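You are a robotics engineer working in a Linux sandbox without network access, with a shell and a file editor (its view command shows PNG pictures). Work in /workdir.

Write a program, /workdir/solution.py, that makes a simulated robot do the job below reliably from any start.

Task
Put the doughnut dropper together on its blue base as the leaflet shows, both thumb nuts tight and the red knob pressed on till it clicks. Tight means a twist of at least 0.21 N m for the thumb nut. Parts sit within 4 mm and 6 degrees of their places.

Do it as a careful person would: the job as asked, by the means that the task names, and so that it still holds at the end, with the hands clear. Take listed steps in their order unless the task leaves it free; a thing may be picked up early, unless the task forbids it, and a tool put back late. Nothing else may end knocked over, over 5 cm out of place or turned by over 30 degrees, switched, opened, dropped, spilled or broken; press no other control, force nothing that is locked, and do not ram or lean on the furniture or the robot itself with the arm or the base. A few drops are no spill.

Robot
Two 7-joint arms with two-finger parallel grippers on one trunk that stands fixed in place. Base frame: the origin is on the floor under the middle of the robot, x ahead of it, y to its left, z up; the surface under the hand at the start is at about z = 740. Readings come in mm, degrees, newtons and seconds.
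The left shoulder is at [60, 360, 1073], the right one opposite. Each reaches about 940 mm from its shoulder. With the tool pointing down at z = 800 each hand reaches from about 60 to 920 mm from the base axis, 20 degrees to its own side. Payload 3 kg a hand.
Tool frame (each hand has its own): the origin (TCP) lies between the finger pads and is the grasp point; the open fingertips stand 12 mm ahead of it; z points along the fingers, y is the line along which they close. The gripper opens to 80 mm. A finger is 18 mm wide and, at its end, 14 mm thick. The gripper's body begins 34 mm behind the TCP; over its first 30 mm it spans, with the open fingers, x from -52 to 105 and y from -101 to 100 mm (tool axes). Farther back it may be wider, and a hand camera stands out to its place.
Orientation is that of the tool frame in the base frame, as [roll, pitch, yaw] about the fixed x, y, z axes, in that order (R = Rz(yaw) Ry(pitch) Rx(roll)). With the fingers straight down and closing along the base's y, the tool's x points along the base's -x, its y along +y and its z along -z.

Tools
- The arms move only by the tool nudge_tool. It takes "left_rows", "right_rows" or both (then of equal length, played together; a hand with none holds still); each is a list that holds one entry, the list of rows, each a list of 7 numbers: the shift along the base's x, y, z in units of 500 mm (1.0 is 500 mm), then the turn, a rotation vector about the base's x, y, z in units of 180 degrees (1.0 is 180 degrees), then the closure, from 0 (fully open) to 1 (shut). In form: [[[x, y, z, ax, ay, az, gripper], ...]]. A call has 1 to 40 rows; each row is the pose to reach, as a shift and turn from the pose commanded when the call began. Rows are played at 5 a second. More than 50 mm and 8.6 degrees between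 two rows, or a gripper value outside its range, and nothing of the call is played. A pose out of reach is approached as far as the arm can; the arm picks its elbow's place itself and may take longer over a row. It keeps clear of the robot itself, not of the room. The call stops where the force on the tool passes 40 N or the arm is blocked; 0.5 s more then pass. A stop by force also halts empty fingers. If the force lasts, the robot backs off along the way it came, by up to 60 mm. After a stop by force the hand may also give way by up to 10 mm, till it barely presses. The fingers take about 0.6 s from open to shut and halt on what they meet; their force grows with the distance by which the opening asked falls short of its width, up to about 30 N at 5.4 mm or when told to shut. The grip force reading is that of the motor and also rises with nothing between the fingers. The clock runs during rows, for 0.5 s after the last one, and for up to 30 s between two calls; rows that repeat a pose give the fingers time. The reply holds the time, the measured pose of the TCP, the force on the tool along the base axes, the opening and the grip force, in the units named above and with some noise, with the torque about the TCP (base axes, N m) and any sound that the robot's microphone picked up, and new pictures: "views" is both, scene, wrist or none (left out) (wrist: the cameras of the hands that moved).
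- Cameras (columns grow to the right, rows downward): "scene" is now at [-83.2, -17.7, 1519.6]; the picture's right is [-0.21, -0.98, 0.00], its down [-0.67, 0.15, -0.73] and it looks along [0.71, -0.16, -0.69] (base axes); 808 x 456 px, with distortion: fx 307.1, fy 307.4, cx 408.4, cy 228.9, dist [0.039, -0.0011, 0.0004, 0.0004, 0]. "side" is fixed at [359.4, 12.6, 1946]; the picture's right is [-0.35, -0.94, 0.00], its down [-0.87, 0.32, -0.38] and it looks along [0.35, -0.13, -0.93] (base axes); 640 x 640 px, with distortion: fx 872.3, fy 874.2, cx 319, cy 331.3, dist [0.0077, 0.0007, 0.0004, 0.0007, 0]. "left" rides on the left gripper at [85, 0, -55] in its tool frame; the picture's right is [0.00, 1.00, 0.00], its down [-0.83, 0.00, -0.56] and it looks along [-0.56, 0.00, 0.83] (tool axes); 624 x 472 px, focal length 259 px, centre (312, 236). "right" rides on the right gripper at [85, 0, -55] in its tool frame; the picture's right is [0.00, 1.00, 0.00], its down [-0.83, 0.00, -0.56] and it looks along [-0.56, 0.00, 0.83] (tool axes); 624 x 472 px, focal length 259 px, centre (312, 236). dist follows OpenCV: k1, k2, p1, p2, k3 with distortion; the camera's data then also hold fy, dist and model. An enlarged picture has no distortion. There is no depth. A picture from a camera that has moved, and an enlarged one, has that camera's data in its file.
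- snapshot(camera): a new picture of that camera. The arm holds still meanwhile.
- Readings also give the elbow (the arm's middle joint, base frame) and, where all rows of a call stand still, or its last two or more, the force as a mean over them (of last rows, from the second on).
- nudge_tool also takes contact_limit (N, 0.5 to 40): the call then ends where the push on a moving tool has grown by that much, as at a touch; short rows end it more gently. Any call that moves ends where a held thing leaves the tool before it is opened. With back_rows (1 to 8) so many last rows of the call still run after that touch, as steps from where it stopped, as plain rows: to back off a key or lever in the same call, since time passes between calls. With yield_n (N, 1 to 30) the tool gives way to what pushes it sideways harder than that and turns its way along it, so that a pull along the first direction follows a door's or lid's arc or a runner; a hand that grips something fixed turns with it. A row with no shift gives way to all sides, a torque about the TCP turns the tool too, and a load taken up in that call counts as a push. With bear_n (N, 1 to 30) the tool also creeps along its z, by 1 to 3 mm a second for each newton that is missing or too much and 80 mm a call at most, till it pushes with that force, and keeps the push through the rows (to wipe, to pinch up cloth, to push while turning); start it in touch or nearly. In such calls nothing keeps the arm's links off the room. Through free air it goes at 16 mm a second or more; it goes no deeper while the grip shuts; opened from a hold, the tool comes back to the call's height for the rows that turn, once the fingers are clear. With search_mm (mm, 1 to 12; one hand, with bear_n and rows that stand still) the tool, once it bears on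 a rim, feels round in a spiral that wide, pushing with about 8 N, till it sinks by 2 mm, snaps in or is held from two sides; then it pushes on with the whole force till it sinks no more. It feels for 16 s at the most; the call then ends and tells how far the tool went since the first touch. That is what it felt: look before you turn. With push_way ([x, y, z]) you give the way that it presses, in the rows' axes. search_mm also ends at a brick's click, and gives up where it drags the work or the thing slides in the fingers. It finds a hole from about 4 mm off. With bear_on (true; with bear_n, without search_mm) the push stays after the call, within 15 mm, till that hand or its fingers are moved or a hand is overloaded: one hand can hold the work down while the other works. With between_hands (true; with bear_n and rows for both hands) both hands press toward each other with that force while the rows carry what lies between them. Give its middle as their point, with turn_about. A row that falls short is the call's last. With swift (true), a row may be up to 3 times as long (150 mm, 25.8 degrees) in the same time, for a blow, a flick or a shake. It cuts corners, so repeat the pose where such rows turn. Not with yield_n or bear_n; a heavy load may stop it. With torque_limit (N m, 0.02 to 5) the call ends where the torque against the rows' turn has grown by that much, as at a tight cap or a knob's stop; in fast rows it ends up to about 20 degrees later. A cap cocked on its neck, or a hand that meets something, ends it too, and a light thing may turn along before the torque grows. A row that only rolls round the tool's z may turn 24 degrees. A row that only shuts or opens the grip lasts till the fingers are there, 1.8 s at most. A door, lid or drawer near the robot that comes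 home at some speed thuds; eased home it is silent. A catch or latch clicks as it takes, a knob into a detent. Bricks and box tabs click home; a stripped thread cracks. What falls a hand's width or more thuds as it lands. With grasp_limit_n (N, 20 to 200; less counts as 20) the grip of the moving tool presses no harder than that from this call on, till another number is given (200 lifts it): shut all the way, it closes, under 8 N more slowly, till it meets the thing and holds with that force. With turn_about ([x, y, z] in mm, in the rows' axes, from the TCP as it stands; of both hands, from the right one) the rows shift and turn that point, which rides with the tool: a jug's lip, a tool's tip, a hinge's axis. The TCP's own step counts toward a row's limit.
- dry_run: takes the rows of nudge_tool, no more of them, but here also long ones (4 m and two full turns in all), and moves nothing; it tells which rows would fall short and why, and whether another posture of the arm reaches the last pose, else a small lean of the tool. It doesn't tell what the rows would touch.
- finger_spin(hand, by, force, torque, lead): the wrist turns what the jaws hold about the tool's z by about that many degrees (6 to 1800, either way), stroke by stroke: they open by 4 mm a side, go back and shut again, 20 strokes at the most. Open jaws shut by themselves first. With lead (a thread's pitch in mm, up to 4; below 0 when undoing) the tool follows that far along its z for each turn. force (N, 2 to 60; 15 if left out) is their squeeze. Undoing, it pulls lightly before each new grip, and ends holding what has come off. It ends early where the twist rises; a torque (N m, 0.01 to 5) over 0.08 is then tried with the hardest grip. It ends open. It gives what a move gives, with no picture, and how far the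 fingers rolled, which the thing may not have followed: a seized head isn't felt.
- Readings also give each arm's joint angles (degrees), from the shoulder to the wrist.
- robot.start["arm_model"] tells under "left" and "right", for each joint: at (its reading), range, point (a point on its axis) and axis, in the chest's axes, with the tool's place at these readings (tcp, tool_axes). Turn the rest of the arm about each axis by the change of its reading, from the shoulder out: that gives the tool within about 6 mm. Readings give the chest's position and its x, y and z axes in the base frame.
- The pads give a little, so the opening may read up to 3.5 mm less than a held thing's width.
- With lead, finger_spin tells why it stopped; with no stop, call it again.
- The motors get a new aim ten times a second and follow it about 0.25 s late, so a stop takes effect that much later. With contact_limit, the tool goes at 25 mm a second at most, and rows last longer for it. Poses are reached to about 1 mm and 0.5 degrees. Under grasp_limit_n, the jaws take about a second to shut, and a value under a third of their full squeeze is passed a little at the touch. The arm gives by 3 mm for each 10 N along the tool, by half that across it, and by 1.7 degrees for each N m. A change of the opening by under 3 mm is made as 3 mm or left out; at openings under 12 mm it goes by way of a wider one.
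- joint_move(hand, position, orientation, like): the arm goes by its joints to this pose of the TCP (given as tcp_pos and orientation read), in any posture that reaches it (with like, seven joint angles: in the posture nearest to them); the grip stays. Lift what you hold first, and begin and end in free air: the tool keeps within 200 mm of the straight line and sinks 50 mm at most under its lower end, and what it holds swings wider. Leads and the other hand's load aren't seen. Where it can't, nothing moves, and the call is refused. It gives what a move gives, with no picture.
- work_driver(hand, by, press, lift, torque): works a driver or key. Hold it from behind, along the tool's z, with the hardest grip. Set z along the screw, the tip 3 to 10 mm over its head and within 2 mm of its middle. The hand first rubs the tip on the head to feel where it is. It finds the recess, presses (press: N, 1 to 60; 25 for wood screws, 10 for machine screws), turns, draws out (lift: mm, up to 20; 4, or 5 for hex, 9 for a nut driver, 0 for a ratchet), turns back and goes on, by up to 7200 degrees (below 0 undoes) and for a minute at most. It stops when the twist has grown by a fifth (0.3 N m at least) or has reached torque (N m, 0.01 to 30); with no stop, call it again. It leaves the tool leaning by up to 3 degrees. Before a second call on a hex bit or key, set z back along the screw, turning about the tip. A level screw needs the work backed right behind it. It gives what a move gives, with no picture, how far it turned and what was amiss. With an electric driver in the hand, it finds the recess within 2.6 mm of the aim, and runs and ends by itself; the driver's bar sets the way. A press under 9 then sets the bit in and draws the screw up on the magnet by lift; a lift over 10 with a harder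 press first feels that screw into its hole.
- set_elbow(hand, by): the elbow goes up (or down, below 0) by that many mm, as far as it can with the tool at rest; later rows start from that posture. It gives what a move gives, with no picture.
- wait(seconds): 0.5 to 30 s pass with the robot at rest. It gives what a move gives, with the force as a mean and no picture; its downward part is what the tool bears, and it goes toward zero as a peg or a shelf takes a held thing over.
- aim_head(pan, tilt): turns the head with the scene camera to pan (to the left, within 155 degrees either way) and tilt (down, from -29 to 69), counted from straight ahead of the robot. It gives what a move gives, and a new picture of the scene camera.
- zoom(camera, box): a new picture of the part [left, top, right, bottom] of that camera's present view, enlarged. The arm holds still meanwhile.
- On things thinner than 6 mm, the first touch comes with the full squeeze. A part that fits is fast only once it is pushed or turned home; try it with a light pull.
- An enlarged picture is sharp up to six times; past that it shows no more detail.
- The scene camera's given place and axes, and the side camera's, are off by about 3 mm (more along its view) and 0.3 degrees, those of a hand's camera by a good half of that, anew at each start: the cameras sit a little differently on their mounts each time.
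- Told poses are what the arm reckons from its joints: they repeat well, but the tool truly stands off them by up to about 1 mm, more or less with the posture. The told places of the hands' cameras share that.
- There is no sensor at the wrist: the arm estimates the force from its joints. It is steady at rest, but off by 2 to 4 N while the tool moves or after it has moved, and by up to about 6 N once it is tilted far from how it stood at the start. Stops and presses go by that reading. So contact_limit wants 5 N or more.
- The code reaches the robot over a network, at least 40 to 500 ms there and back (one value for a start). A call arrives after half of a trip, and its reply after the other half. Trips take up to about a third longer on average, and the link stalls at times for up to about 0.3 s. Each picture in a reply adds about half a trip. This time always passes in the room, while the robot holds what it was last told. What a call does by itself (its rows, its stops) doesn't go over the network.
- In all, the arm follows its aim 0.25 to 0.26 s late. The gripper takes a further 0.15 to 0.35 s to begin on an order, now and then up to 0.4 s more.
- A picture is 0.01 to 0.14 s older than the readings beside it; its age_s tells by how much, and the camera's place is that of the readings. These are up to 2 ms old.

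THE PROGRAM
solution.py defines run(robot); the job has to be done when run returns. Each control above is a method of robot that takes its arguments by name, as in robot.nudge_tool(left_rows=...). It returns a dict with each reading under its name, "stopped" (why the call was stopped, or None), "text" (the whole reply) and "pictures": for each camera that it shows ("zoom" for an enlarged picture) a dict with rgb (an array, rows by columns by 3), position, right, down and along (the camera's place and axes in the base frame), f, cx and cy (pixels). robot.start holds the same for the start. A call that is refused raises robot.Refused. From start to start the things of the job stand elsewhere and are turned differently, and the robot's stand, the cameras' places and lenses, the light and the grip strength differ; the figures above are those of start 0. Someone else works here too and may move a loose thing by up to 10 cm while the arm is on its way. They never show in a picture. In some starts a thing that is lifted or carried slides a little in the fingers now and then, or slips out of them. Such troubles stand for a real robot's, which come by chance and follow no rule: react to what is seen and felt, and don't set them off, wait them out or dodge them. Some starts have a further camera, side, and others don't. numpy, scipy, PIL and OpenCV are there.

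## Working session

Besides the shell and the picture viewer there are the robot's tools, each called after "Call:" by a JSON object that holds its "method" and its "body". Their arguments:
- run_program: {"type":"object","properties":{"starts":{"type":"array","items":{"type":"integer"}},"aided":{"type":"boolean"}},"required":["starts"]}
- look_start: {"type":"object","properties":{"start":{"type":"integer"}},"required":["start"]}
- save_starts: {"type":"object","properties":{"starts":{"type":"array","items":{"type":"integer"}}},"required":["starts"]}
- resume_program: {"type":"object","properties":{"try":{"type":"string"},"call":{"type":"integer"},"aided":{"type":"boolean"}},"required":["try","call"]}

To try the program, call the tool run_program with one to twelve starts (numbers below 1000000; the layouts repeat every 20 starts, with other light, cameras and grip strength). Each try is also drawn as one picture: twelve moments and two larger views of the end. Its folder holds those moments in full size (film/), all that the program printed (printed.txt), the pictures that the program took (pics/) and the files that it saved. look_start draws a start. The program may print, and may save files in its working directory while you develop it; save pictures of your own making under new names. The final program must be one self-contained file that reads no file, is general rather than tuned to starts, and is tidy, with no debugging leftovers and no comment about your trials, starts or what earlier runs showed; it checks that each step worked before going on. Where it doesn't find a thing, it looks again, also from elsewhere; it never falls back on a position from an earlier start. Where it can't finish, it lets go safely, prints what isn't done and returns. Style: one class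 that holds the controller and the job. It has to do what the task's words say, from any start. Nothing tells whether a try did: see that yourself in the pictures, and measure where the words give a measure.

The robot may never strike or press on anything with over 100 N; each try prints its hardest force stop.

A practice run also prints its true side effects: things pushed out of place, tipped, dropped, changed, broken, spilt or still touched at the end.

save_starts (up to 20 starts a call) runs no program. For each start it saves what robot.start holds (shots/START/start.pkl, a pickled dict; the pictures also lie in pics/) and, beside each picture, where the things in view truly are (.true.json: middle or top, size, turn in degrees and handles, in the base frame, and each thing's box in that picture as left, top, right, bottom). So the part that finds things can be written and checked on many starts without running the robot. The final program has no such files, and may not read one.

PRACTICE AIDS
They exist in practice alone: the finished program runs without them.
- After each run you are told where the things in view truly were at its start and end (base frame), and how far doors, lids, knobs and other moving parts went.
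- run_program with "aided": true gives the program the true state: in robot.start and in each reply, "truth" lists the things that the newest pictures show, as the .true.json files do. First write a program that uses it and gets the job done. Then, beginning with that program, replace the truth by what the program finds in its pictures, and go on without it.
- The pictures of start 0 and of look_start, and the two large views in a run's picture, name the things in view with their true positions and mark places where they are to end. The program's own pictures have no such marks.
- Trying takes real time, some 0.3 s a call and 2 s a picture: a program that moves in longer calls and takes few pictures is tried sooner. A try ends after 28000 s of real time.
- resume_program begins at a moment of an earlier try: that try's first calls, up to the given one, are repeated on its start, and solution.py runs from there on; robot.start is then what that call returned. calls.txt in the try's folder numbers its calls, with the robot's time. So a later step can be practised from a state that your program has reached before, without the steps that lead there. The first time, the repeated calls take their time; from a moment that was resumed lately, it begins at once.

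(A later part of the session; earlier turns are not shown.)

```bash
cd /workdir && cat src/c_vision.py src/d_arm.py
```

```text
# --------------------------------------------------------------------------------------- vision
# A view is a picture with its camera's pose (x right, y down, z along the view) and the things
# that moved with the camera and block a part of it: the fingers and what they hold.

def camera_pose(picture):
    pose = shift(*picture["position"])
    pose[:3, :3] = np.transpose([picture["right"], picture["down"], picture["along"]])
    return pose


def make_view(picture, camera, blockers=()):
    rgb = picture["rgb"].astype(np.float32)
    tone = cv2.GaussianBlur(np.sqrt(255 * rgb), (0, 0), 0.8)
    across, down = (cv2.Sobel(tone, cv2.CV_32F, *order) / 8 for order in ((1, 0), (0, 1)))
    tensor = [(a * b).sum(2) for a, b in ((across, across), (across, down), (down, down))]
    grain = max(0.6, float(np.sqrt(np.median(tensor[0] + tensor[2]))))
    return Record(rgb=rgb, tone=tone, tensor=tensor, grain=grain, camera=camera, blockers=list(blockers), maps={},
                  f=picture["f"], centre=np.array([picture["cx"], picture["cy"]]), size=np.array(rgb.shape[1::-1]))


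def in_camera(view, points):
    return (points - view.camera[:3, 3]) @ view.camera[:3, :3]


def project(view, points):
    local = in_camera(view, points)
    return view.f * local[..., :2] / np.maximum(local[..., 2:], 1) + view.centre


def pixel_size(view, point):
    return max(in_camera(view, point)[2], 30) / view.f


def sample(image, pixels):
    return cv2.remap(image, (pixels - 0.5).astype(np.float32), None, cv2.INTER_LINEAR, borderMode=cv2.BORDER_REPLICATE)


def in_picture(view, points, margin=-4):
    pixels = project(view, points)
    return ((pixels > -margin) & (pixels < view.size + margin)).all(-1)


def hidden(points, eye, items):
    """Which of the points the things hide from the eye."""
    result = np.zeros(len(points), bool)
    ranges = length(eye - points)
    rays = (eye - points) / ranges[:, None]
    for item in pieces(items):
        offset = middle_of(item) - points
        nearest = (offset * rays).sum(1)
        chord = np.sqrt(np.maximum(item.shape.radius ** 2 - length(offset) ** 2 + nearest ** 2, 0))
        start, end = np.maximum(nearest - chord, 0.8), np.minimum(nearest + chord, ranges)
        index = np.flatnonzero((end > start) & ~result)
        if len(index):
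            steps = np.linspace(start[index], end[index], int(np.clip(item.shape.radius, 10, 90)), axis=1)
            inverse = np.linalg.inv(item.pose)
            probes = carry(inverse, points[index])[:, None] + steps[..., None] * (rays[index] @ inverse[:3, :3].T)[:, None]
            for solid in item.shape.solids:
                result[index] |= (solid.depth(probes) > 0.3).any(1)
    return result


def outline(item, view, others=(), count=400, margin=-4):
    """Points in the room on those edges of the thing that the view should show, and the edges' directions."""
    eye = view.camera[:3, 3]
    gap = 2 * pixel_size(view, middle_of(item))
    points, ways = [], []
    for piece in pieces([item]):
        for solid in piece.shape.solids:
            line, way = (np.vstack(column) for column in zip(*solid.edges(carry(np.linalg.inv(piece.pose), eye), gap)))
            keep = in_picture(view, carry(piece.pose, line), margin)
            for other in piece.shape.solids:
                if other is not solid:
                    keep &= other.depth(line) < -0.4
            points.append(carry(piece.pose, line[keep]))
            ways.append(way[keep] @ piece.pose[:3, :3].T)
    stride = 1 + sum(map(len, points)) // count
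    points, ways = np.vstack(points)[::stride], np.vstack(ways)[::stride]
    keep = ~hidden(points, eye, [item, *others])
    return points[keep], ways[keep]


def image_normals(view, points, ways):
    tangents = project(view, points + 0.1 * ways) - project(view, points)
    return tangents[:, ::-1] * [-1, 1] / (length(tangents)[:, None] + 1e-9)


def edge_maps(view, slack):
    """For eight directions, one map under the other: is there a sharp edge within slack pixels?"""
    slack = int(np.clip(round(slack), 0, 12))
    if slack not in view.maps:
        xx, xy, yy = view.tensor
        strength = [np.sqrt(np.maximum(xx * np.cos(a) ** 2 + xy * np.sin(2 * a) + yy * np.sin(a) ** 2, 0))
                    for a in np.arange(8, dtype=np.float32) * np.float32(np.pi / 8)]
        disc = cv2.getStructuringElement(cv2.MORPH_ELLIPSE, (2 * slack + 1,) * 2)
        maps = []
        for k in range(8):
            edge = np.maximum(strength[k] - 1.5 * strength[k - 4] - view.grain, 0) / (strength[k] + 3 * view.grain)
            edge = cv2.GaussianBlur(cv2.dilate(edge, disc), (0, 0), 0.3 + slack / 3)
            maps.append(edge - 0.6 * cv2.blur(edge, (8 * slack + 15,) * 2))
        view.maps[slack] = np.vstack(maps).astype(np.float32)
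    return view.maps[slack]


def colour_map(view, colour):
    """How well each pixel has the colour, from 0 to 1."""
    if colour not in view.maps:
        red, green, blue = np.moveaxis(np.log(cv2.GaussianBlur(view.rgb, (0, 0), 1.2) + 6), 2, 0)
        likeness = {"blue": (blue - red) / 0.2,
                    "red": (red - green - 0.55) / 0.25,
                    "gold": np.minimum(green - blue - 0.55, 0.75 - red + green) / 0.2,
                    "black": (np.median(red) - red - 0.6) / 0.4,
                    "wood": (red - blue - 0.4) / 0.15,
                    "pale": np.minimum(0.62 - red + blue, 0.2 + red - blue) / 0.2}[colour]
        view.maps[colour] = np.clip(likeness, 0, 1).astype(np.float32)
    return view.maps[colour]


def look_up(image, view, points, shifts, layers=0):
    """The image's values at the points after each of the shifts, and which of them lie in the picture."""
    local, steps = np.float32(in_camera(view, points).T), np.float32(shifts @ view.camera[:3, :3]).T
    x, y, z = (step[:, None] + place for step, place in zip(steps, local))
    scale = np.float32(view.f) / np.maximum(z, 1)
    (left, top), (width, height) = np.float32(view.centre - 0.5), view.size.tolist()
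    x, y = x * scale + left, y * scale + top
    inside = (x > 1) & (x < width - 2) & (y > 1) & (y < height - 2)
    return cv2.remap(image, x, y + np.float32(layers * height), cv2.INTER_LINEAR) * inside, inside.sum(1)


def colour_share(item, view, shifts):
    """How much of the thing has its own colour after each of the shifts."""
    values, counts = look_up(colour_map(view, item.shape.colour), view, carry(item.pose, item.shape.dots[:40]), shifts)
    return values.sum(1) / np.maximum(counts, 20)


def match(item, view, shifts, step, others=()):
    """How well the thing's outline lies on edges after each of the shifts, which are step apart."""
    pixel = pixel_size(view, middle_of(item))
    points, ways = outline(item, view, others, count=180, margin=abs(shifts).max() / pixel)
    if len(points) < 10:
        return np.zeros(len(shifts))
    normals = image_normals(view, points, ways)
    directions = np.round(np.arctan2(normals[:, 1], normals[:, 0]) * 8 / np.pi) % 8
    values, counts = look_up(edge_maps(view, 0.5 * step / pixel), view, points, shifts, directions)
    return values.sum(1) / np.maximum(counts, 0.6 * counts.max() + 1)


def edge_offsets(view, pixels, normals, reach):
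    """How far along its normal the edge near each pixel lies, and how clear it is, from 0 to 1."""
    steps = spread(reach + 1.5, 0.5)
    line = pixels[:, None] + normals[:, None] * steps[:, None]
    sideways = normals[:, None, ::-1] * [-1.5, 1.5]
    profile = sum(sample(view.tone, line + k * sideways) for k in (-1, 0, 1)) / 3
    slope = length(profile[:, 2:] - profile[:, :-2])
    before, here, after = slope[:, :-2], slope[:, 1:-1], slope[:, 2:]
    clarity = np.clip((here / view.grain - 1.5) / 3, 0, 1) * (here >= before) * (here >= after)
    steps = steps[2:-2]
    best = np.arange(len(pixels)), np.argmax(clarity * np.sqrt(here) * np.exp(-1.5 * (steps / reach) ** 2), 1)
    bend = np.minimum(before[best] - 2 * here[best] + after[best], -1e-6)
    return steps[best[1]] + np.clip(0.25 * (before[best] - after[best]) / bend, -0.5, 0.5), clarity[best]


def fit(item, views, others, freedom, reach=1.5, axes=np.eye(3), pivot=None):
    """Moves the thing's outline onto the edges of the views, which lie up to reach mm from it.

    freedom tells how far it may plausibly shift along the axes and turn about them at the pivot.
    Returns the pose, and the share of the outline that lies on an edge then (None if it is out of sight)."""
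    pivot = middle_of(item) if pivot is None else pivot
    change, pose, support = np.zeros(6), item.pose, None
    for share in (1, 0.6, 0.35, 0.2, 0):
        seen, hits = [], []
        for view in views:
            points, ways = outline(moved(item, pose), view, [*others, *view.blockers])
            if len(points) >= 12:
                pixels, normals = project(view, points), image_normals(view, points, ways)
                pixel = pixel_size(view, points.mean(0))
                near = max(1.0, 0.4 / pixel)
                span = max(2 * near, share * reach / pixel)
                offsets, clarity = edge_offsets(view, pixels, normals, span)
                targets = pixels + normals * offsets[:, None]
                seen.append((view, carry(np.linalg.inv(pose), points), targets, normals, clarity, span / 3))
                hits.append(clarity * (abs(offsets) < near))
        if not seen:
            return item.pose, None
        support = float(np.concatenate(hits).mean())
        for _ in range(4 if share else 0):
            matrix = np.diag(1 / np.maximum(freedom, 1e-3) ** 2)
            pull = -matrix @ change
            for view, own_points, targets, normals, clarity, scale in seen:
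                points = carry(pose, own_points)
                local = in_camera(view, points)
                misses = ((targets - project(view, points)) * normals).sum(1)
                slopes = np.c_[normals, -(normals * local[:, :2]).sum(1) / local[:, 2]] * view.f / local[:, 2:]
                slopes = slopes @ view.camera[:3, :3].T
                rows = np.c_[slopes @ axes, np.radians(np.cross(points - pivot, slopes)) @ axes]
                weights = clarity / (scale ** 2 + misses ** 2) / 10
                matrix = matrix + rows.T @ (rows * weights[:, None])
                pull = pull + rows.T @ (weights * misses)
            change = change + np.linalg.solve(matrix, pull)
            pose = shift(*axes @ change[:3]) @ turned(item.pose, axes @ change[3:], pivot)
    return pose, support


def track(item, views, others, shifts, step, turns=((0, 0, 0),), pivot=None):
    """The best of the shifts and turns of a thing whose pose is roughly known; small ones are preferred."""
    pivot = middle_of(item) if pivot is None else pivot
    best, best_score = item.pose, -1
    for vector in turns:
        trial = moved(item, turned(item.pose, vector, pivot))
        scores = np.mean([match(trial, view, shifts, step, [*others, *view.blockers]) for view in views], 0)
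        scores = scores - 0.002 * (length(shifts) + length(np.array(vector, float)))
        if scores.max() > best_score:
            best, best_score = shift(*shifts[scores.argmax()]) @ trial.pose, scores.max()
    return moved(item, best)


def resting_poses(shape, upright_only=False):
    """The ways in which a part can rest on a level surface, with its middle over the origin."""
    poses = []
    for angle in shape.tilts[:1 if upright_only else None]:
        lying = turn(y=angle) @ shift(*-shape.middle)
        lying = shift(z=-carry(lying, shape.skin)[:, 2].min()) @ lying
        if angle % 180:
            headings = np.arange(0, 180 if len(shape.symmetries) == 48 else 360, 15 if shape.radius < 50 else 7.5)
        else:
            headings = [0] if shape.is_round else np.arange(0, 180, 4)
        poses += [turn(z=heading) @ lying for heading in headings]
    return poses


def search(item, view, places, step, poses):
    """The likeliest poses of a thing that rests in one of the given ways at one of the places."""
    found = []
    tile = 0.2 * length(places.mean(0) - view.camera[:3, 3])
    tiles = np.unique(np.floor(places[:, :2] / tile), axis=0, return_inverse=True)[1].ravel()
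    for index in range(tiles.max() + 1):
        centre = places[tiles == index].mean(0)
        shifts = places[tiles == index] - centre
        for pose in poses:
            trial = moved(item, shift(*centre) @ pose)
            colours = colour_share(trial, view, shifts)
            likely = np.flatnonzero(colours > 0.15)
            if len(likely):
                scores = match(trial, view, shifts[likely], step) + 0.15 * np.minimum(colours[likely], 0.7)
                found.append((scores.max(), shift(*shifts[likely[scores.argmax()]]) @ trial.pose))
    return [pose for _, pose in sorted(found, key=lambda entry: -entry[0])]


# ------------------------------------------------------------------------------------------ arm

def arm_model(start, hand):
    """An arm's joints in the room's frame."""
    told = start["arm_model"][hand]
    chest = shift(*start["chest position"])
    chest[:3, :3] = np.transpose(start["chest axes"])
    tool = shift(*told["tcp"])
    tool[:3, :3] = Rotation.from_matrix(np.transpose(told["tool_axes"])).as_matrix()
    axes = np.array(told["axis"]) @ chest[:3, :3].T
    return Record(at=np.array(told["at"]), limits=np.array(told["range"]), points=carry(chest, told["point"]),
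                  axes=axes / length(axes)[:, None], tool=chest @ tool)


def forward(arm, joints):
    """The tool's poses, and the joints' points and axes, for rows of joint angles."""
    frames = np.tile(np.eye(4), (len(joints), 1, 1))
    points, axes = [], []
    for point, axis, angles in zip(arm.points, arm.axes, np.radians(joints - arm.at).T):
        points.append(carry(frames, point))
        axes.append(frames[:, :3, :3] @ axis)
        hinge = np.tile(np.eye(4), (len(joints), 1, 1))
        hinge[:, :3, :3] = Rotation.from_rotvec(angles[:, None] * axis).as_matrix()
        hinge[:, :3, 3] = point - hinge[:, :3, :3] @ point
        frames = frames @ hinge
    return frames @ arm.tool, np.stack(points, 1), np.stack(axes, 1)


def posture(arm, goals):
    """Elbow-up postures for tool poses: the joint angles, how far each falls short, how awkward it is,
    and points along the middle of the arm."""
    low, high = arm.limits[:, 0] + 14.0, arm.limits[:, 1] - 14.0
    low[2:6], high[2], high[4] = (0, 42, -115, 15), 0, 115
    reach = goals[:, :3, 3] - arm.points[0]
    bearing = np.degrees(np.arctan2(reach[:, 1], reach[:, 0]))
    joints = np.tile([0, 30, 0, 90, 0, 60, 0.0], (len(goals), 1))
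    joints[:, 0] = bearing
    joints[:, 6] = bearing - np.degrees(np.arctan2(goals[:, 1, 1], goals[:, 0, 1])) + 90
    middle = (low[6] + high[6]) / 2
    step = np.zeros_like(joints)
    for _ in range(25):
        joints = joints + np.degrees(step * np.minimum(1, 0.4 / (abs(step).max(1, keepdims=True) + 1e-9)))
        joints[:, 6] = (joints[:, 6] - middle + 180) % 360 + middle - 180
        joints[:, :6] = np.clip(joints[:, :6], low[:6], high[:6])
        tools, points, axes = forward(arm, joints)
        twist = Rotation.from_matrix(goals[:, :3, :3] @ tools[:, :3, :3].transpose(0, 2, 1)).as_rotvec()
        error = np.c_[goals[:, :3, 3] - tools[:, :3, 3], 400 * twist]
        slopes = np.concatenate([np.cross(axes, tools[:, None, :3, 3] - points), 400 * axes], 2)
        urge = (slopes @ error[..., None])[..., 0]
        slopes[:, :6][(((joints <= low) & (urge <= 0)) | ((joints >= high) & (urge >= 0)))[:, :6]] = 0
        step = np.linalg.solve(slopes @ slopes.transpose(0, 2, 1) + 200 * np.eye(7), slopes @ error[..., None])[..., 0]
    spare = np.minimum(joints - low, high - joints)[:, 3:]
    strain = (np.maximum(1 - spare / 25, 0) ** 2).sum(1) + abs(joints[:, 6] - middle / 2) / 600
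    strain[spare[:, 3] < 0] = np.inf
    wrist, elbow = points[:, 4], points[:, 3]
    line = [carry(goals, (0, 0, -back)) for back in (140, 180, 220)] + list(np.linspace(wrist, elbow, 8))
    return Record(joints=joints, short=length(error), strain=strain, line=np.stack(line, 1))


def within_reach(arm, goals):
    """The poses, each drawn toward the shoulder as far as it needs to be reached."""
    goals = goals.copy()
    for _ in range(4):
        short = posture(arm, goals).short
        if short.max() < 1:
            break
        inward = (arm.points[0] - goals[:, :3, 3]) * [1, 1, 0]
        goals[:, :3, 3] += inward * (np.where(short < 1, 0, 1.2 * short + 1) / length(inward))[:, None]
    return goals


# ------------------------------------------------------------------------------------ clearance

MAP_CORNER, MAP_SIZE = np.array([200, -800]), np.array([1000, 1600])


def height_map(items, board, table):
    """The highest point over each square millimetre."""
    top = np.full(MAP_SIZE, table, np.float32)
    if board is not None:
        corners = carry(board.pose, board.shape.dots)[:, :2] - MAP_CORNER
        cv2.fillConvexPoly(top, cv2.convexHull(corners[:, ::-1].astype(np.int32)), float(board.pose[2, 3]))
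    for item in pieces(items):
        points = carry(item.pose, item.shape.skin)
        np.maximum.at(top, map_cells(points), points[:, 2].astype(np.float32))
    return {0: top}


def map_cells(points):
    cells = np.clip(points[..., :2] - MAP_CORNER, 0, MAP_SIZE - 1).astype(int)
    return cells[..., 0], cells[..., 1]


def lift_needed(terrain, points, margin):
    """How far each set of points must rise to be above everything within margin mm of it sideways."""
    if margin not in terrain:
        form = cv2.MORPH_ELLIPSE if margin < 15 else cv2.MORPH_RECT
        terrain[margin] = cv2.dilate(terrain[0], cv2.getStructuringElement(form, (2 * margin + 1,) * 2))
    return (terrain[margin][map_cells(points)] - points[..., 2]).max(-1)
```

```bash
cd /workdir && sed -n 1,340p src/e_job.py
```

```text
# ------------------------------------------------------------------------------------------ job

ATTEMPTS = 3
SEEN = 0.5            # share of a thing's outline that must lie on edges for it to count as seen
BACK = shift(z=-25)   # the last stretch to a grip goes along the fingers
HOVER = 35            # height over its entry at which a part is lined up with its seat
TWIST = 0.3           # N m asked of the wrist for a tight nut


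def without(items, item):
    return [other for other in items if other is not item]


def box_around(points, margin):
    return lattice(*zip(points.min(0) - margin, points.max(0) + margin))


class Assembler:
    """Controls the robot and does the job. Whatever goes wrong in a step raises RuntimeError."""

    def __init__(self, robot):
        self.robot = robot
        self.readings = dict(robot.start)
        self.cameras = dict(robot.start["pictures"])
        self.arms = {hand: arm_model(robot.start, hand) for hand in HANDS}
        self.mounts = {hand: CAMERA_MOUNT for hand in HANDS}
        self.closure = {hand: 0.0 for hand in HANDS}
        self.head_error = np.zeros(3)
        self.table = TABLE_HEIGHT
        self.board = thing(BOARD, None)
        self.base = thing(BASE, None)
        self.loose = [thing(step.shape, None) for step in LEAFLET]
        self.holders = []
        self.held = None
        self.clicked = False

    # ---- the robot

    def call(self, control, **arguments):
        try:
            reply = getattr(self.robot, control)(**arguments)
        except self.robot.Refused as refusal:
            raise RuntimeError(f"{control} was refused: {refusal}") from refusal
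        self.readings.update(reply)
        self.clicked |= "snap" in reply["text"] or "click" in reply["text"]
        return reply

    def tool(self, hand):
        pose = shift(*self.readings[hand + "_tcp_pos"])
        pose[:3, :3] = Rotation.from_euler("xyz", self.readings[hand + "_orientation"], degrees=True).as_matrix()
        return pose

    def opening(self, hand):
        return self.readings[hand + "_opening"]

    def holding(self, hand):
        return self.held is not None and self.held.hand == hand

    def move(self, hand, poses, pace=30, settle=2, **options):
        """Moves the tool through the poses, pace mm to a row. Tells whether a touch ended the move."""
        path = [self.tool(hand)]
        for goal in poses:
            start = path[-1]
            way, vector = goal[:3, 3] - start[:3, 3], turn_between(start, goal)
            count = int(max(length(way) / pace, length(vector) / 8)) + 1
            path += [shift(*way * k / count) @ turned(start, vector * k / count, start[:3, 3]) for k in range(1, count + 1)]
        path += path[-1:] * settle
        size = 20 if length(np.array([turn_between(path[0], pose) for pose in path])).max() > 80 else 40
        for first in range(0, len(path) - 1, size):
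            origin = path[first]
            rows = [np.r_[(pose - origin)[:3, 3] / 500, turn_between(origin, pose) / 180, self.closure[hand]].tolist()
                    for pose in path[first + 1:first + 1 + size]]
            stopped = self.call("nudge_tool", **{hand + "_rows": [rows]}, **options)["stopped"]
            if self.holding(hand) and (self.opening(hand) < 1 or "left the tool" in str(stopped)):
                self.held.part.pose, self.held = None, None
                raise RuntimeError("it slipped out of the fingers")
            if stopped and options:
                return True
            if stopped:
                raise RuntimeError(f"the arm was {stopped}")
        if not options and length((self.tool(hand) - path[-1])[:3, 3]) > 8:
            raise RuntimeError("the arm fell short")
        return False

    def set_fingers(self, hand, opening):
        self.closure[hand] = 1 - min(opening, 80) / 80
        self.move(hand, [])

    def go_exactly(self, hand, goal):
        for _ in range(3):
            self.move(hand, [goal], pace=12)
            if length((self.tool(hand) - goal)[:2, 3]) < 0.35:
                break

    def feel(self, hand, goal, near, limit=7):
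        """Goes gently toward the goal, and tells whether it came that near. An earlier touch is tried again."""
        for attempt in range(4):
            before = self.tool(hand)
            touched = self.move(hand, [goal], pace=5, settle=0, contact_limit=limit)
            if not touched or length((self.tool(hand) - goal)[:3, 3]) < near:
                return True
            if attempt and length((self.tool(hand) - before)[:3, 3]) < 1:
                break
        return False

    def picture(self, camera, points):
        """A view from a camera, enlarged to the part that shows the points."""
        told = self.cameras[camera]
        size = np.array(told["rgb"].shape[1::-1])
        pose = camera_pose(told) if camera == "scene" else self.tool(camera) @ self.mounts[camera]
        whole = Record(camera=pose, f=told["f"], centre=np.array([told["cx"], told["cy"]]))
        pixels = np.clip(project(whole, points), 0, size)
        half = size / 2 * np.clip((np.ptp(pixels, axis=0) / size).max(), 1 / 6, 1)
        middle = np.clip((pixels.min(0) + pixels.max(0)) / 2, half, size - half)
        box = np.round(np.r_[middle - half, middle + half]).astype(int).tolist()
        zoom = self.call("zoom", camera=camera, box=box)["pictures"]["zoom"]
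        if camera == "scene":
            return make_view(zoom, shift(*-self.head_error) @ camera_pose(zoom))
        enlarged = np.eye(4)
        enlarged[:3, :3] = camera_pose(zoom)[:3, :3] @ CAMERA_MOUNT[:3, :3].T
        enlarged[:3, 3] = self.tool(camera)[:3, 3]
        blockers = [thing(fingers(self.opening(camera)), self.tool(camera))]
        if self.holding(camera):
            blockers.append(thing(self.held.part.shape, self.tool(camera) @ self.held.pose))
        return make_view(zoom, enlarged @ self.mounts[camera], blockers)

    def picture_of(self, camera, item, margin):
        points = np.vstack([carry(piece.pose, piece.shape.dots) for piece in pieces([item])])
        return self.picture(camera, (points[::4, None] + margin * np.r_[np.eye(3), -np.eye(3)]).reshape(-1, 3))

    def calibrate(self, hand):
        """Finds how the camera sits on the hand, from where it sees the finger pads."""
        self.set_fingers(hand, 80)
        pads = thing(pad_edges(self.opening(hand)), self.tool(hand))
        dots = pads.shape.dots
        views = [self.picture(hand, carry(pads.pose, box_around(dots[dots[:, 1] * side > 0], 8))) for side in (-1, 1)]
        for view in views:
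            view.blockers = []
        axes, eye = pads.pose[:3, :3], views[0].camera[:3, 3]
        guess = track(pads, views, [], lattice(*[spread(5.6, 0.7)] * 3) @ axes.T, 0.7)
        pose, support = fit(guess, views, [], [1.5] * 3 + [0.12] * 3, reach=1, axes=axes, pivot=eye)
        if not support or support < SEEN:
            raise RuntimeError(f"the {hand} camera doesn't show its finger pads clearly")
        self.mounts[hand] = np.linalg.inv(pose) @ pads.pose @ self.mounts[hand]

    # ---- getting about

    def scene(self, but=None):
        """The things whose places are known."""
        items = [self.base, *self.loose, *self.holders]
        return [item for item in without(items, but) if item.pose is not None and not (self.held and item is self.held.part)]

    def terrain(self, but=None):
        return height_map(self.scene(but), self.board if self.board.pose is not None else None, self.table)

    def zone(self):
        """The hands keep to the space over the board and before the shoulders; walls may stand beyond."""
        points = np.vstack([arm.points[0] + [[-400, -130, 0], [800, 130, 0]] for arm in self.arms.values()])
        if self.board.pose is not None:
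            points[:, 0] = np.minimum(points[:, 0], 0)
            points = np.vstack([points, box_around(carry(self.board.pose, BOARD.skin), 38)])
        return points[:, :2].min(0), points[:, :2].max(0)

    def overreach(self, points, margin=0):
        """The level shifts that bring each set of points into the zone."""
        low, high = self.zone()
        return (np.maximum(low + margin - points[..., :2].min(-2), 0)
                + np.minimum(high - margin - points[..., :2].max(-2), 0))

    def bulk(self, hand):
        """Points on all that moves with the tool."""
        widest = max(self.opening(hand), 80 * (1 - self.closure[hand]))
        load = [carry(self.held.pose, self.held.part.shape.dots)] if self.holding(hand) else []
        return np.vstack([BODY.skin, fingers(widest).skin, *load])

    def headroom(self, hand, poses, terrain):
        """How far the tool must rise from each pose to be well clear of everything."""
        return np.maximum(lift_needed(terrain, carry(poses, self.bulk(hand)), 12) + 15, 0)

    def allowed(self, hand, poses):
        """The poses, drawn into the zone and into reach."""
        poses = poses.copy()
        poses[:, :2, 3] += self.overreach(carry(poses, self.bulk(hand)))
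        return within_reach(self.arms[hand], poses)

    def travel(self, hand, goal):
        """Takes the tool to the goal: straight up, over whatever is in the way, and straight down."""
        arm, terrain = self.arms[hand], self.terrain()
        ends = np.array([self.tool(hand), goal])
        joints = posture(arm, ends).joints
        count = int(max(length((ends[1] - ends[0])[:3, 3]) / 28, abs(joints[1] - joints[0]).max() / 7)) + 2
        path = forward(arm, np.linspace(*joints, count))[0]
        path[[0, -1]] = ends
        path[:, :3, 3] = np.linspace(*ends[:, :3, 3], count)
        for _ in range(3):
            heights = path[:, 2, 3] + self.headroom(hand, path, terrain)
            heights[1:-1] = np.max([heights[:-2], heights[1:-1], heights[2:]], 0)
            path[:, 2, 3] = np.minimum(np.maximum.accumulate(heights), np.maximum.accumulate(heights[::-1])[::-1])
            path = self.allowed(hand, path)
        corners = [pose for pose in (path[0],) if pose[2, 3] > ends[0, 2, 3] + 5] * 2
        self.move(hand, [*corners, *path[1:], *[path[-1], goal] * bool(length((path[-1] - goal)[:3, 3]) > 0.1)])

    def park(self, hand):
        """Takes a hand out of the way and out of the head's view of the board."""
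        shoulder = self.arms[hand].points[0]
        goal = shift(shoulder[0] + 380, shoulder[1], self.table + 400) @ turn(z=-90 * np.sign(shoulder[1])) @ DOWN
        if length((self.tool(hand) - goal)[:3, 3]) > 20:
            self.travel(hand, goal)

    def use(self, hand):
        self.park(*without(HANDS, hand))

    def stand_over(self, hand, grip, distance=65):
        """Brings the hand to where its camera has a good view of what it would grip at that tool pose."""
        pose = grip @ shift(z=-distance)
        pose[2, 3] += self.headroom(hand, pose, self.terrain())
        self.travel(hand, self.allowed(hand, pose[None])[0])

    def stand_to_see(self, item, hands, distance, unlike=None):
        """Brings one of the hands to a clear view of a thing, and tells which. With unlike, the view
        differs from that one."""
        target, terrain = middle_of(item), self.terrain()
        points = carry(item.pose, item.shape.dots[:60])
        turns = [turn(z=yaw) @ turn(y=lean) @ DOWN for yaw in range(0, 360, 30) for lean in (20, 0, -20)]
        poses = np.array([shift(*target) @ pose @ CAMERA_MOUNT @ shift(z=-distance) @ np.linalg.inv(CAMERA_MOUNT)
                          for pose in [pose @ shift(*-CAMERA_MOUNT[:3, 3]) for pose in turns]])
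        best = Record(cost=np.inf)
        for hand in hands:
            lifts = self.headroom(hand, poses, terrain)
            trials = poses + lifts[:, None, None] * (shift(z=1) - np.eye(4))
            arm = posture(self.arms[hand], trials)
            eyes = carry(trials, CAMERA_MOUNT[:3, 3])
            costs = arm.strain + lifts / 100 + tilt(trials @ DOWN) / 100 + 0.3 * (hand != hands[0])
            costs += length(self.overreach(carry(trials, BODY.skin))) + length(self.overreach(arm.line, 60))
            if unlike is not None:
                costs += 3 * np.maximum(1 - length(eyes - unlike.camera[:3, 3]) / (0.8 * distance), 0)
            for index in np.flatnonzero((arm.short < 1) & (costs < 5)):
                cost = costs[index] + 4 * hidden(points, eyes[index], self.scene(item)).mean()
                if cost < best.cost:
                    best = Record(cost=cost, hand=hand, pose=trials[index])
        if best.cost == np.inf:
            raise RuntimeError(f"no hand can get a view of the {item.shape.name}")
        self.use(best.hand)
        self.travel(best.hand, best.pose)
        return best.hand

    # ---- finding things

    def floor(self, places):
        """The places, each at the height of the table, the board or the base's plate under it."""
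        places = np.c_[places[:, :2], np.full(len(places), float(self.table))]
        for item, half, top in ((self.board, (160, 360), 0), (self.base, (55, 105), PLATE_TOP)):
            if item.pose is not None:
                inside = (abs(carry(np.linalg.inv(item.pose), places)[:, :2]) < half).all(1)
                places[inside, 2] = item.pose[2, 3] + top
        return places

    def area(self, step, margin=120):
        """Places within reach on the board and around it."""
        low, high = box_around(carry(self.board.pose, BOARD.skin), margin)[[0, -1]]
        places = lattice(np.arange(low[0], high[0], step), np.arange(low[1], high[1], step))
        return places[np.any([length(places - arm.points[0, :2]) < 900 for arm in self.arms.values()], 0)]

    def best_fit(self, item, views, candidates, sway=0.0, reach=3):
        """Fits a thing from each candidate pose and takes the best; tells whether that one is truly seen."""
        best, others = Record(support=SEEN, pose=None), self.scene(item)
        for candidate in candidates:
            spin = 0 if item.shape.is_round and tilt(candidate) % 180 < 1 else 4
            pose, support = fit(moved(item, candidate), views, others, [5, 5, 0.3 + sway / 2, sway, sway, spin], reach)
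            if support and support > best.support:
                best = Record(support=support, pose=pose)
        if best.pose is not None:
            item.pose = best.pose
        return best.pose is not None

    def seek(self, part, view, places, step, upright_only=False):
        """Searches a view for a part that rests at one of the places."""
        places = self.floor(places)
        places = places[in_picture(view, places)]
        for other in self.scene(part):
            if other.shape is part.shape:
                places = places[length(places[:, :2] - middle_of(other)[:2]) > 14]
        poses = resting_poses(part.shape, upright_only)
        if part.shape.holder and part.shape.holder.skin[:, 2].min() < 0:
            raised = [shift(z=-part.shape.holder.skin[:, 2].min()) @ pose for pose in poses]
            poses = raised if upright_only else raised + poses
        return len(places) > 0 and self.best_fit(part, [view], search(part, view, places, step, poses)[:5])

    def still_there(self, item, view, span):
        """Follows a thing that has moved by up to span mm; tells whether it is seen."""
        step = max(1.0, 1.5 * pixel_size(view, middle_of(item)))
        turns = [(0, 0, angle) for angle in ([0] if item.shape.is_round else spread(6, 2))]
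        guess = track(item, [view], self.scene(item), lattice(spread(span, step), spread(span, step), [0]), step, turns)
        return self.best_fit(item, [view], [guess.pose], reach=1.5 * step)

    def find_base(self):
        """Finds the base and the board from the head, which turns to other sides if it must."""
        places = lattice(np.arange(350, 1050, 5.0), np.arange(-650, 650, 5.0), [self.table + BOARD_THICKNESS])
        pan, slope = self.readings["head pan, tilt"]
        for aim in (None, (0, 45), (pan - 35, slope), (pan + 35, slope)):
            if aim:
                self.cameras["scene"] = self.call("aim_head", pan=aim[0], tilt=aim[1])["pictures"]["scene"]
            view = self.picture("scene", box_around(places, 0))
            if self.best_fit(self.base, [view], search(self.base, view, places, 5, resting_poses(BASE))[:4], reach=5):
                break
        else:
            raise RuntimeError("the blue base is nowhere to be seen")
        if self.board.pose is None:
            places = self.base.pose[:3, 3] + lattice(spread(200, 7), spread(250, 7), [0])
            candidates = search(self.board, view, places, 7, [turn(z=angle) for angle in spread(45, 1.5)])
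            if not self.best_fit(self.board, [view], candidates[:3], reach=8):
                raise RuntimeError("the board can't be made out")

    def measure_base(self):
        """Measures the base, height and all, from two sides, and sets the head's view right by it."""
        guess, hands, view, poses = self.base, HANDS, None, []
        for _ in range(2):
            hands = [self.stand_to_see(guess, hands, 230, view)]
            view = self.picture_of(hands[0], guess, 25)
            shifts = lattice(spread(26, 2), spread(20, 2), spread(12, 2))
            guess = track(guess, [view], self.scene(self.base), shifts, 2, [(0, 0, angle) for angle in spread(3, 1.5)])
            guess = track(guess, [view], self.scene(self.base), lattice(*[spread(3, 1)] * 3), 1)
            guess.pose, support = fit(guess, [view], self.scene(self.base), [5, 5, 5, 0, 0, 3], reach=2)
            if not support or support < SEEN:
                raise RuntimeError("the hand doesn't see the base where the head did")
            poses.append(guess.pose)
        guess.pose[:3, 3] = np.mean(poses, 0)[:3, 3]
        error = (self.base.pose - guess.pose)[:3, 3]
        for item in self.scene() + [self.board]:
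            item.pose = shift(*-error) @ item.pose
        self.base.pose = guess.pose
        self.head_error += error
        self.table = self.base.pose[2, 3] - BOARD_THICKNESS
        self.board.pose[2, 3] = self.base.pose[2, 3]

    def survey(self):
        """Looks over the board from the head: follows what has moved and searches for what is missing."""
        for hand in HANDS:
```

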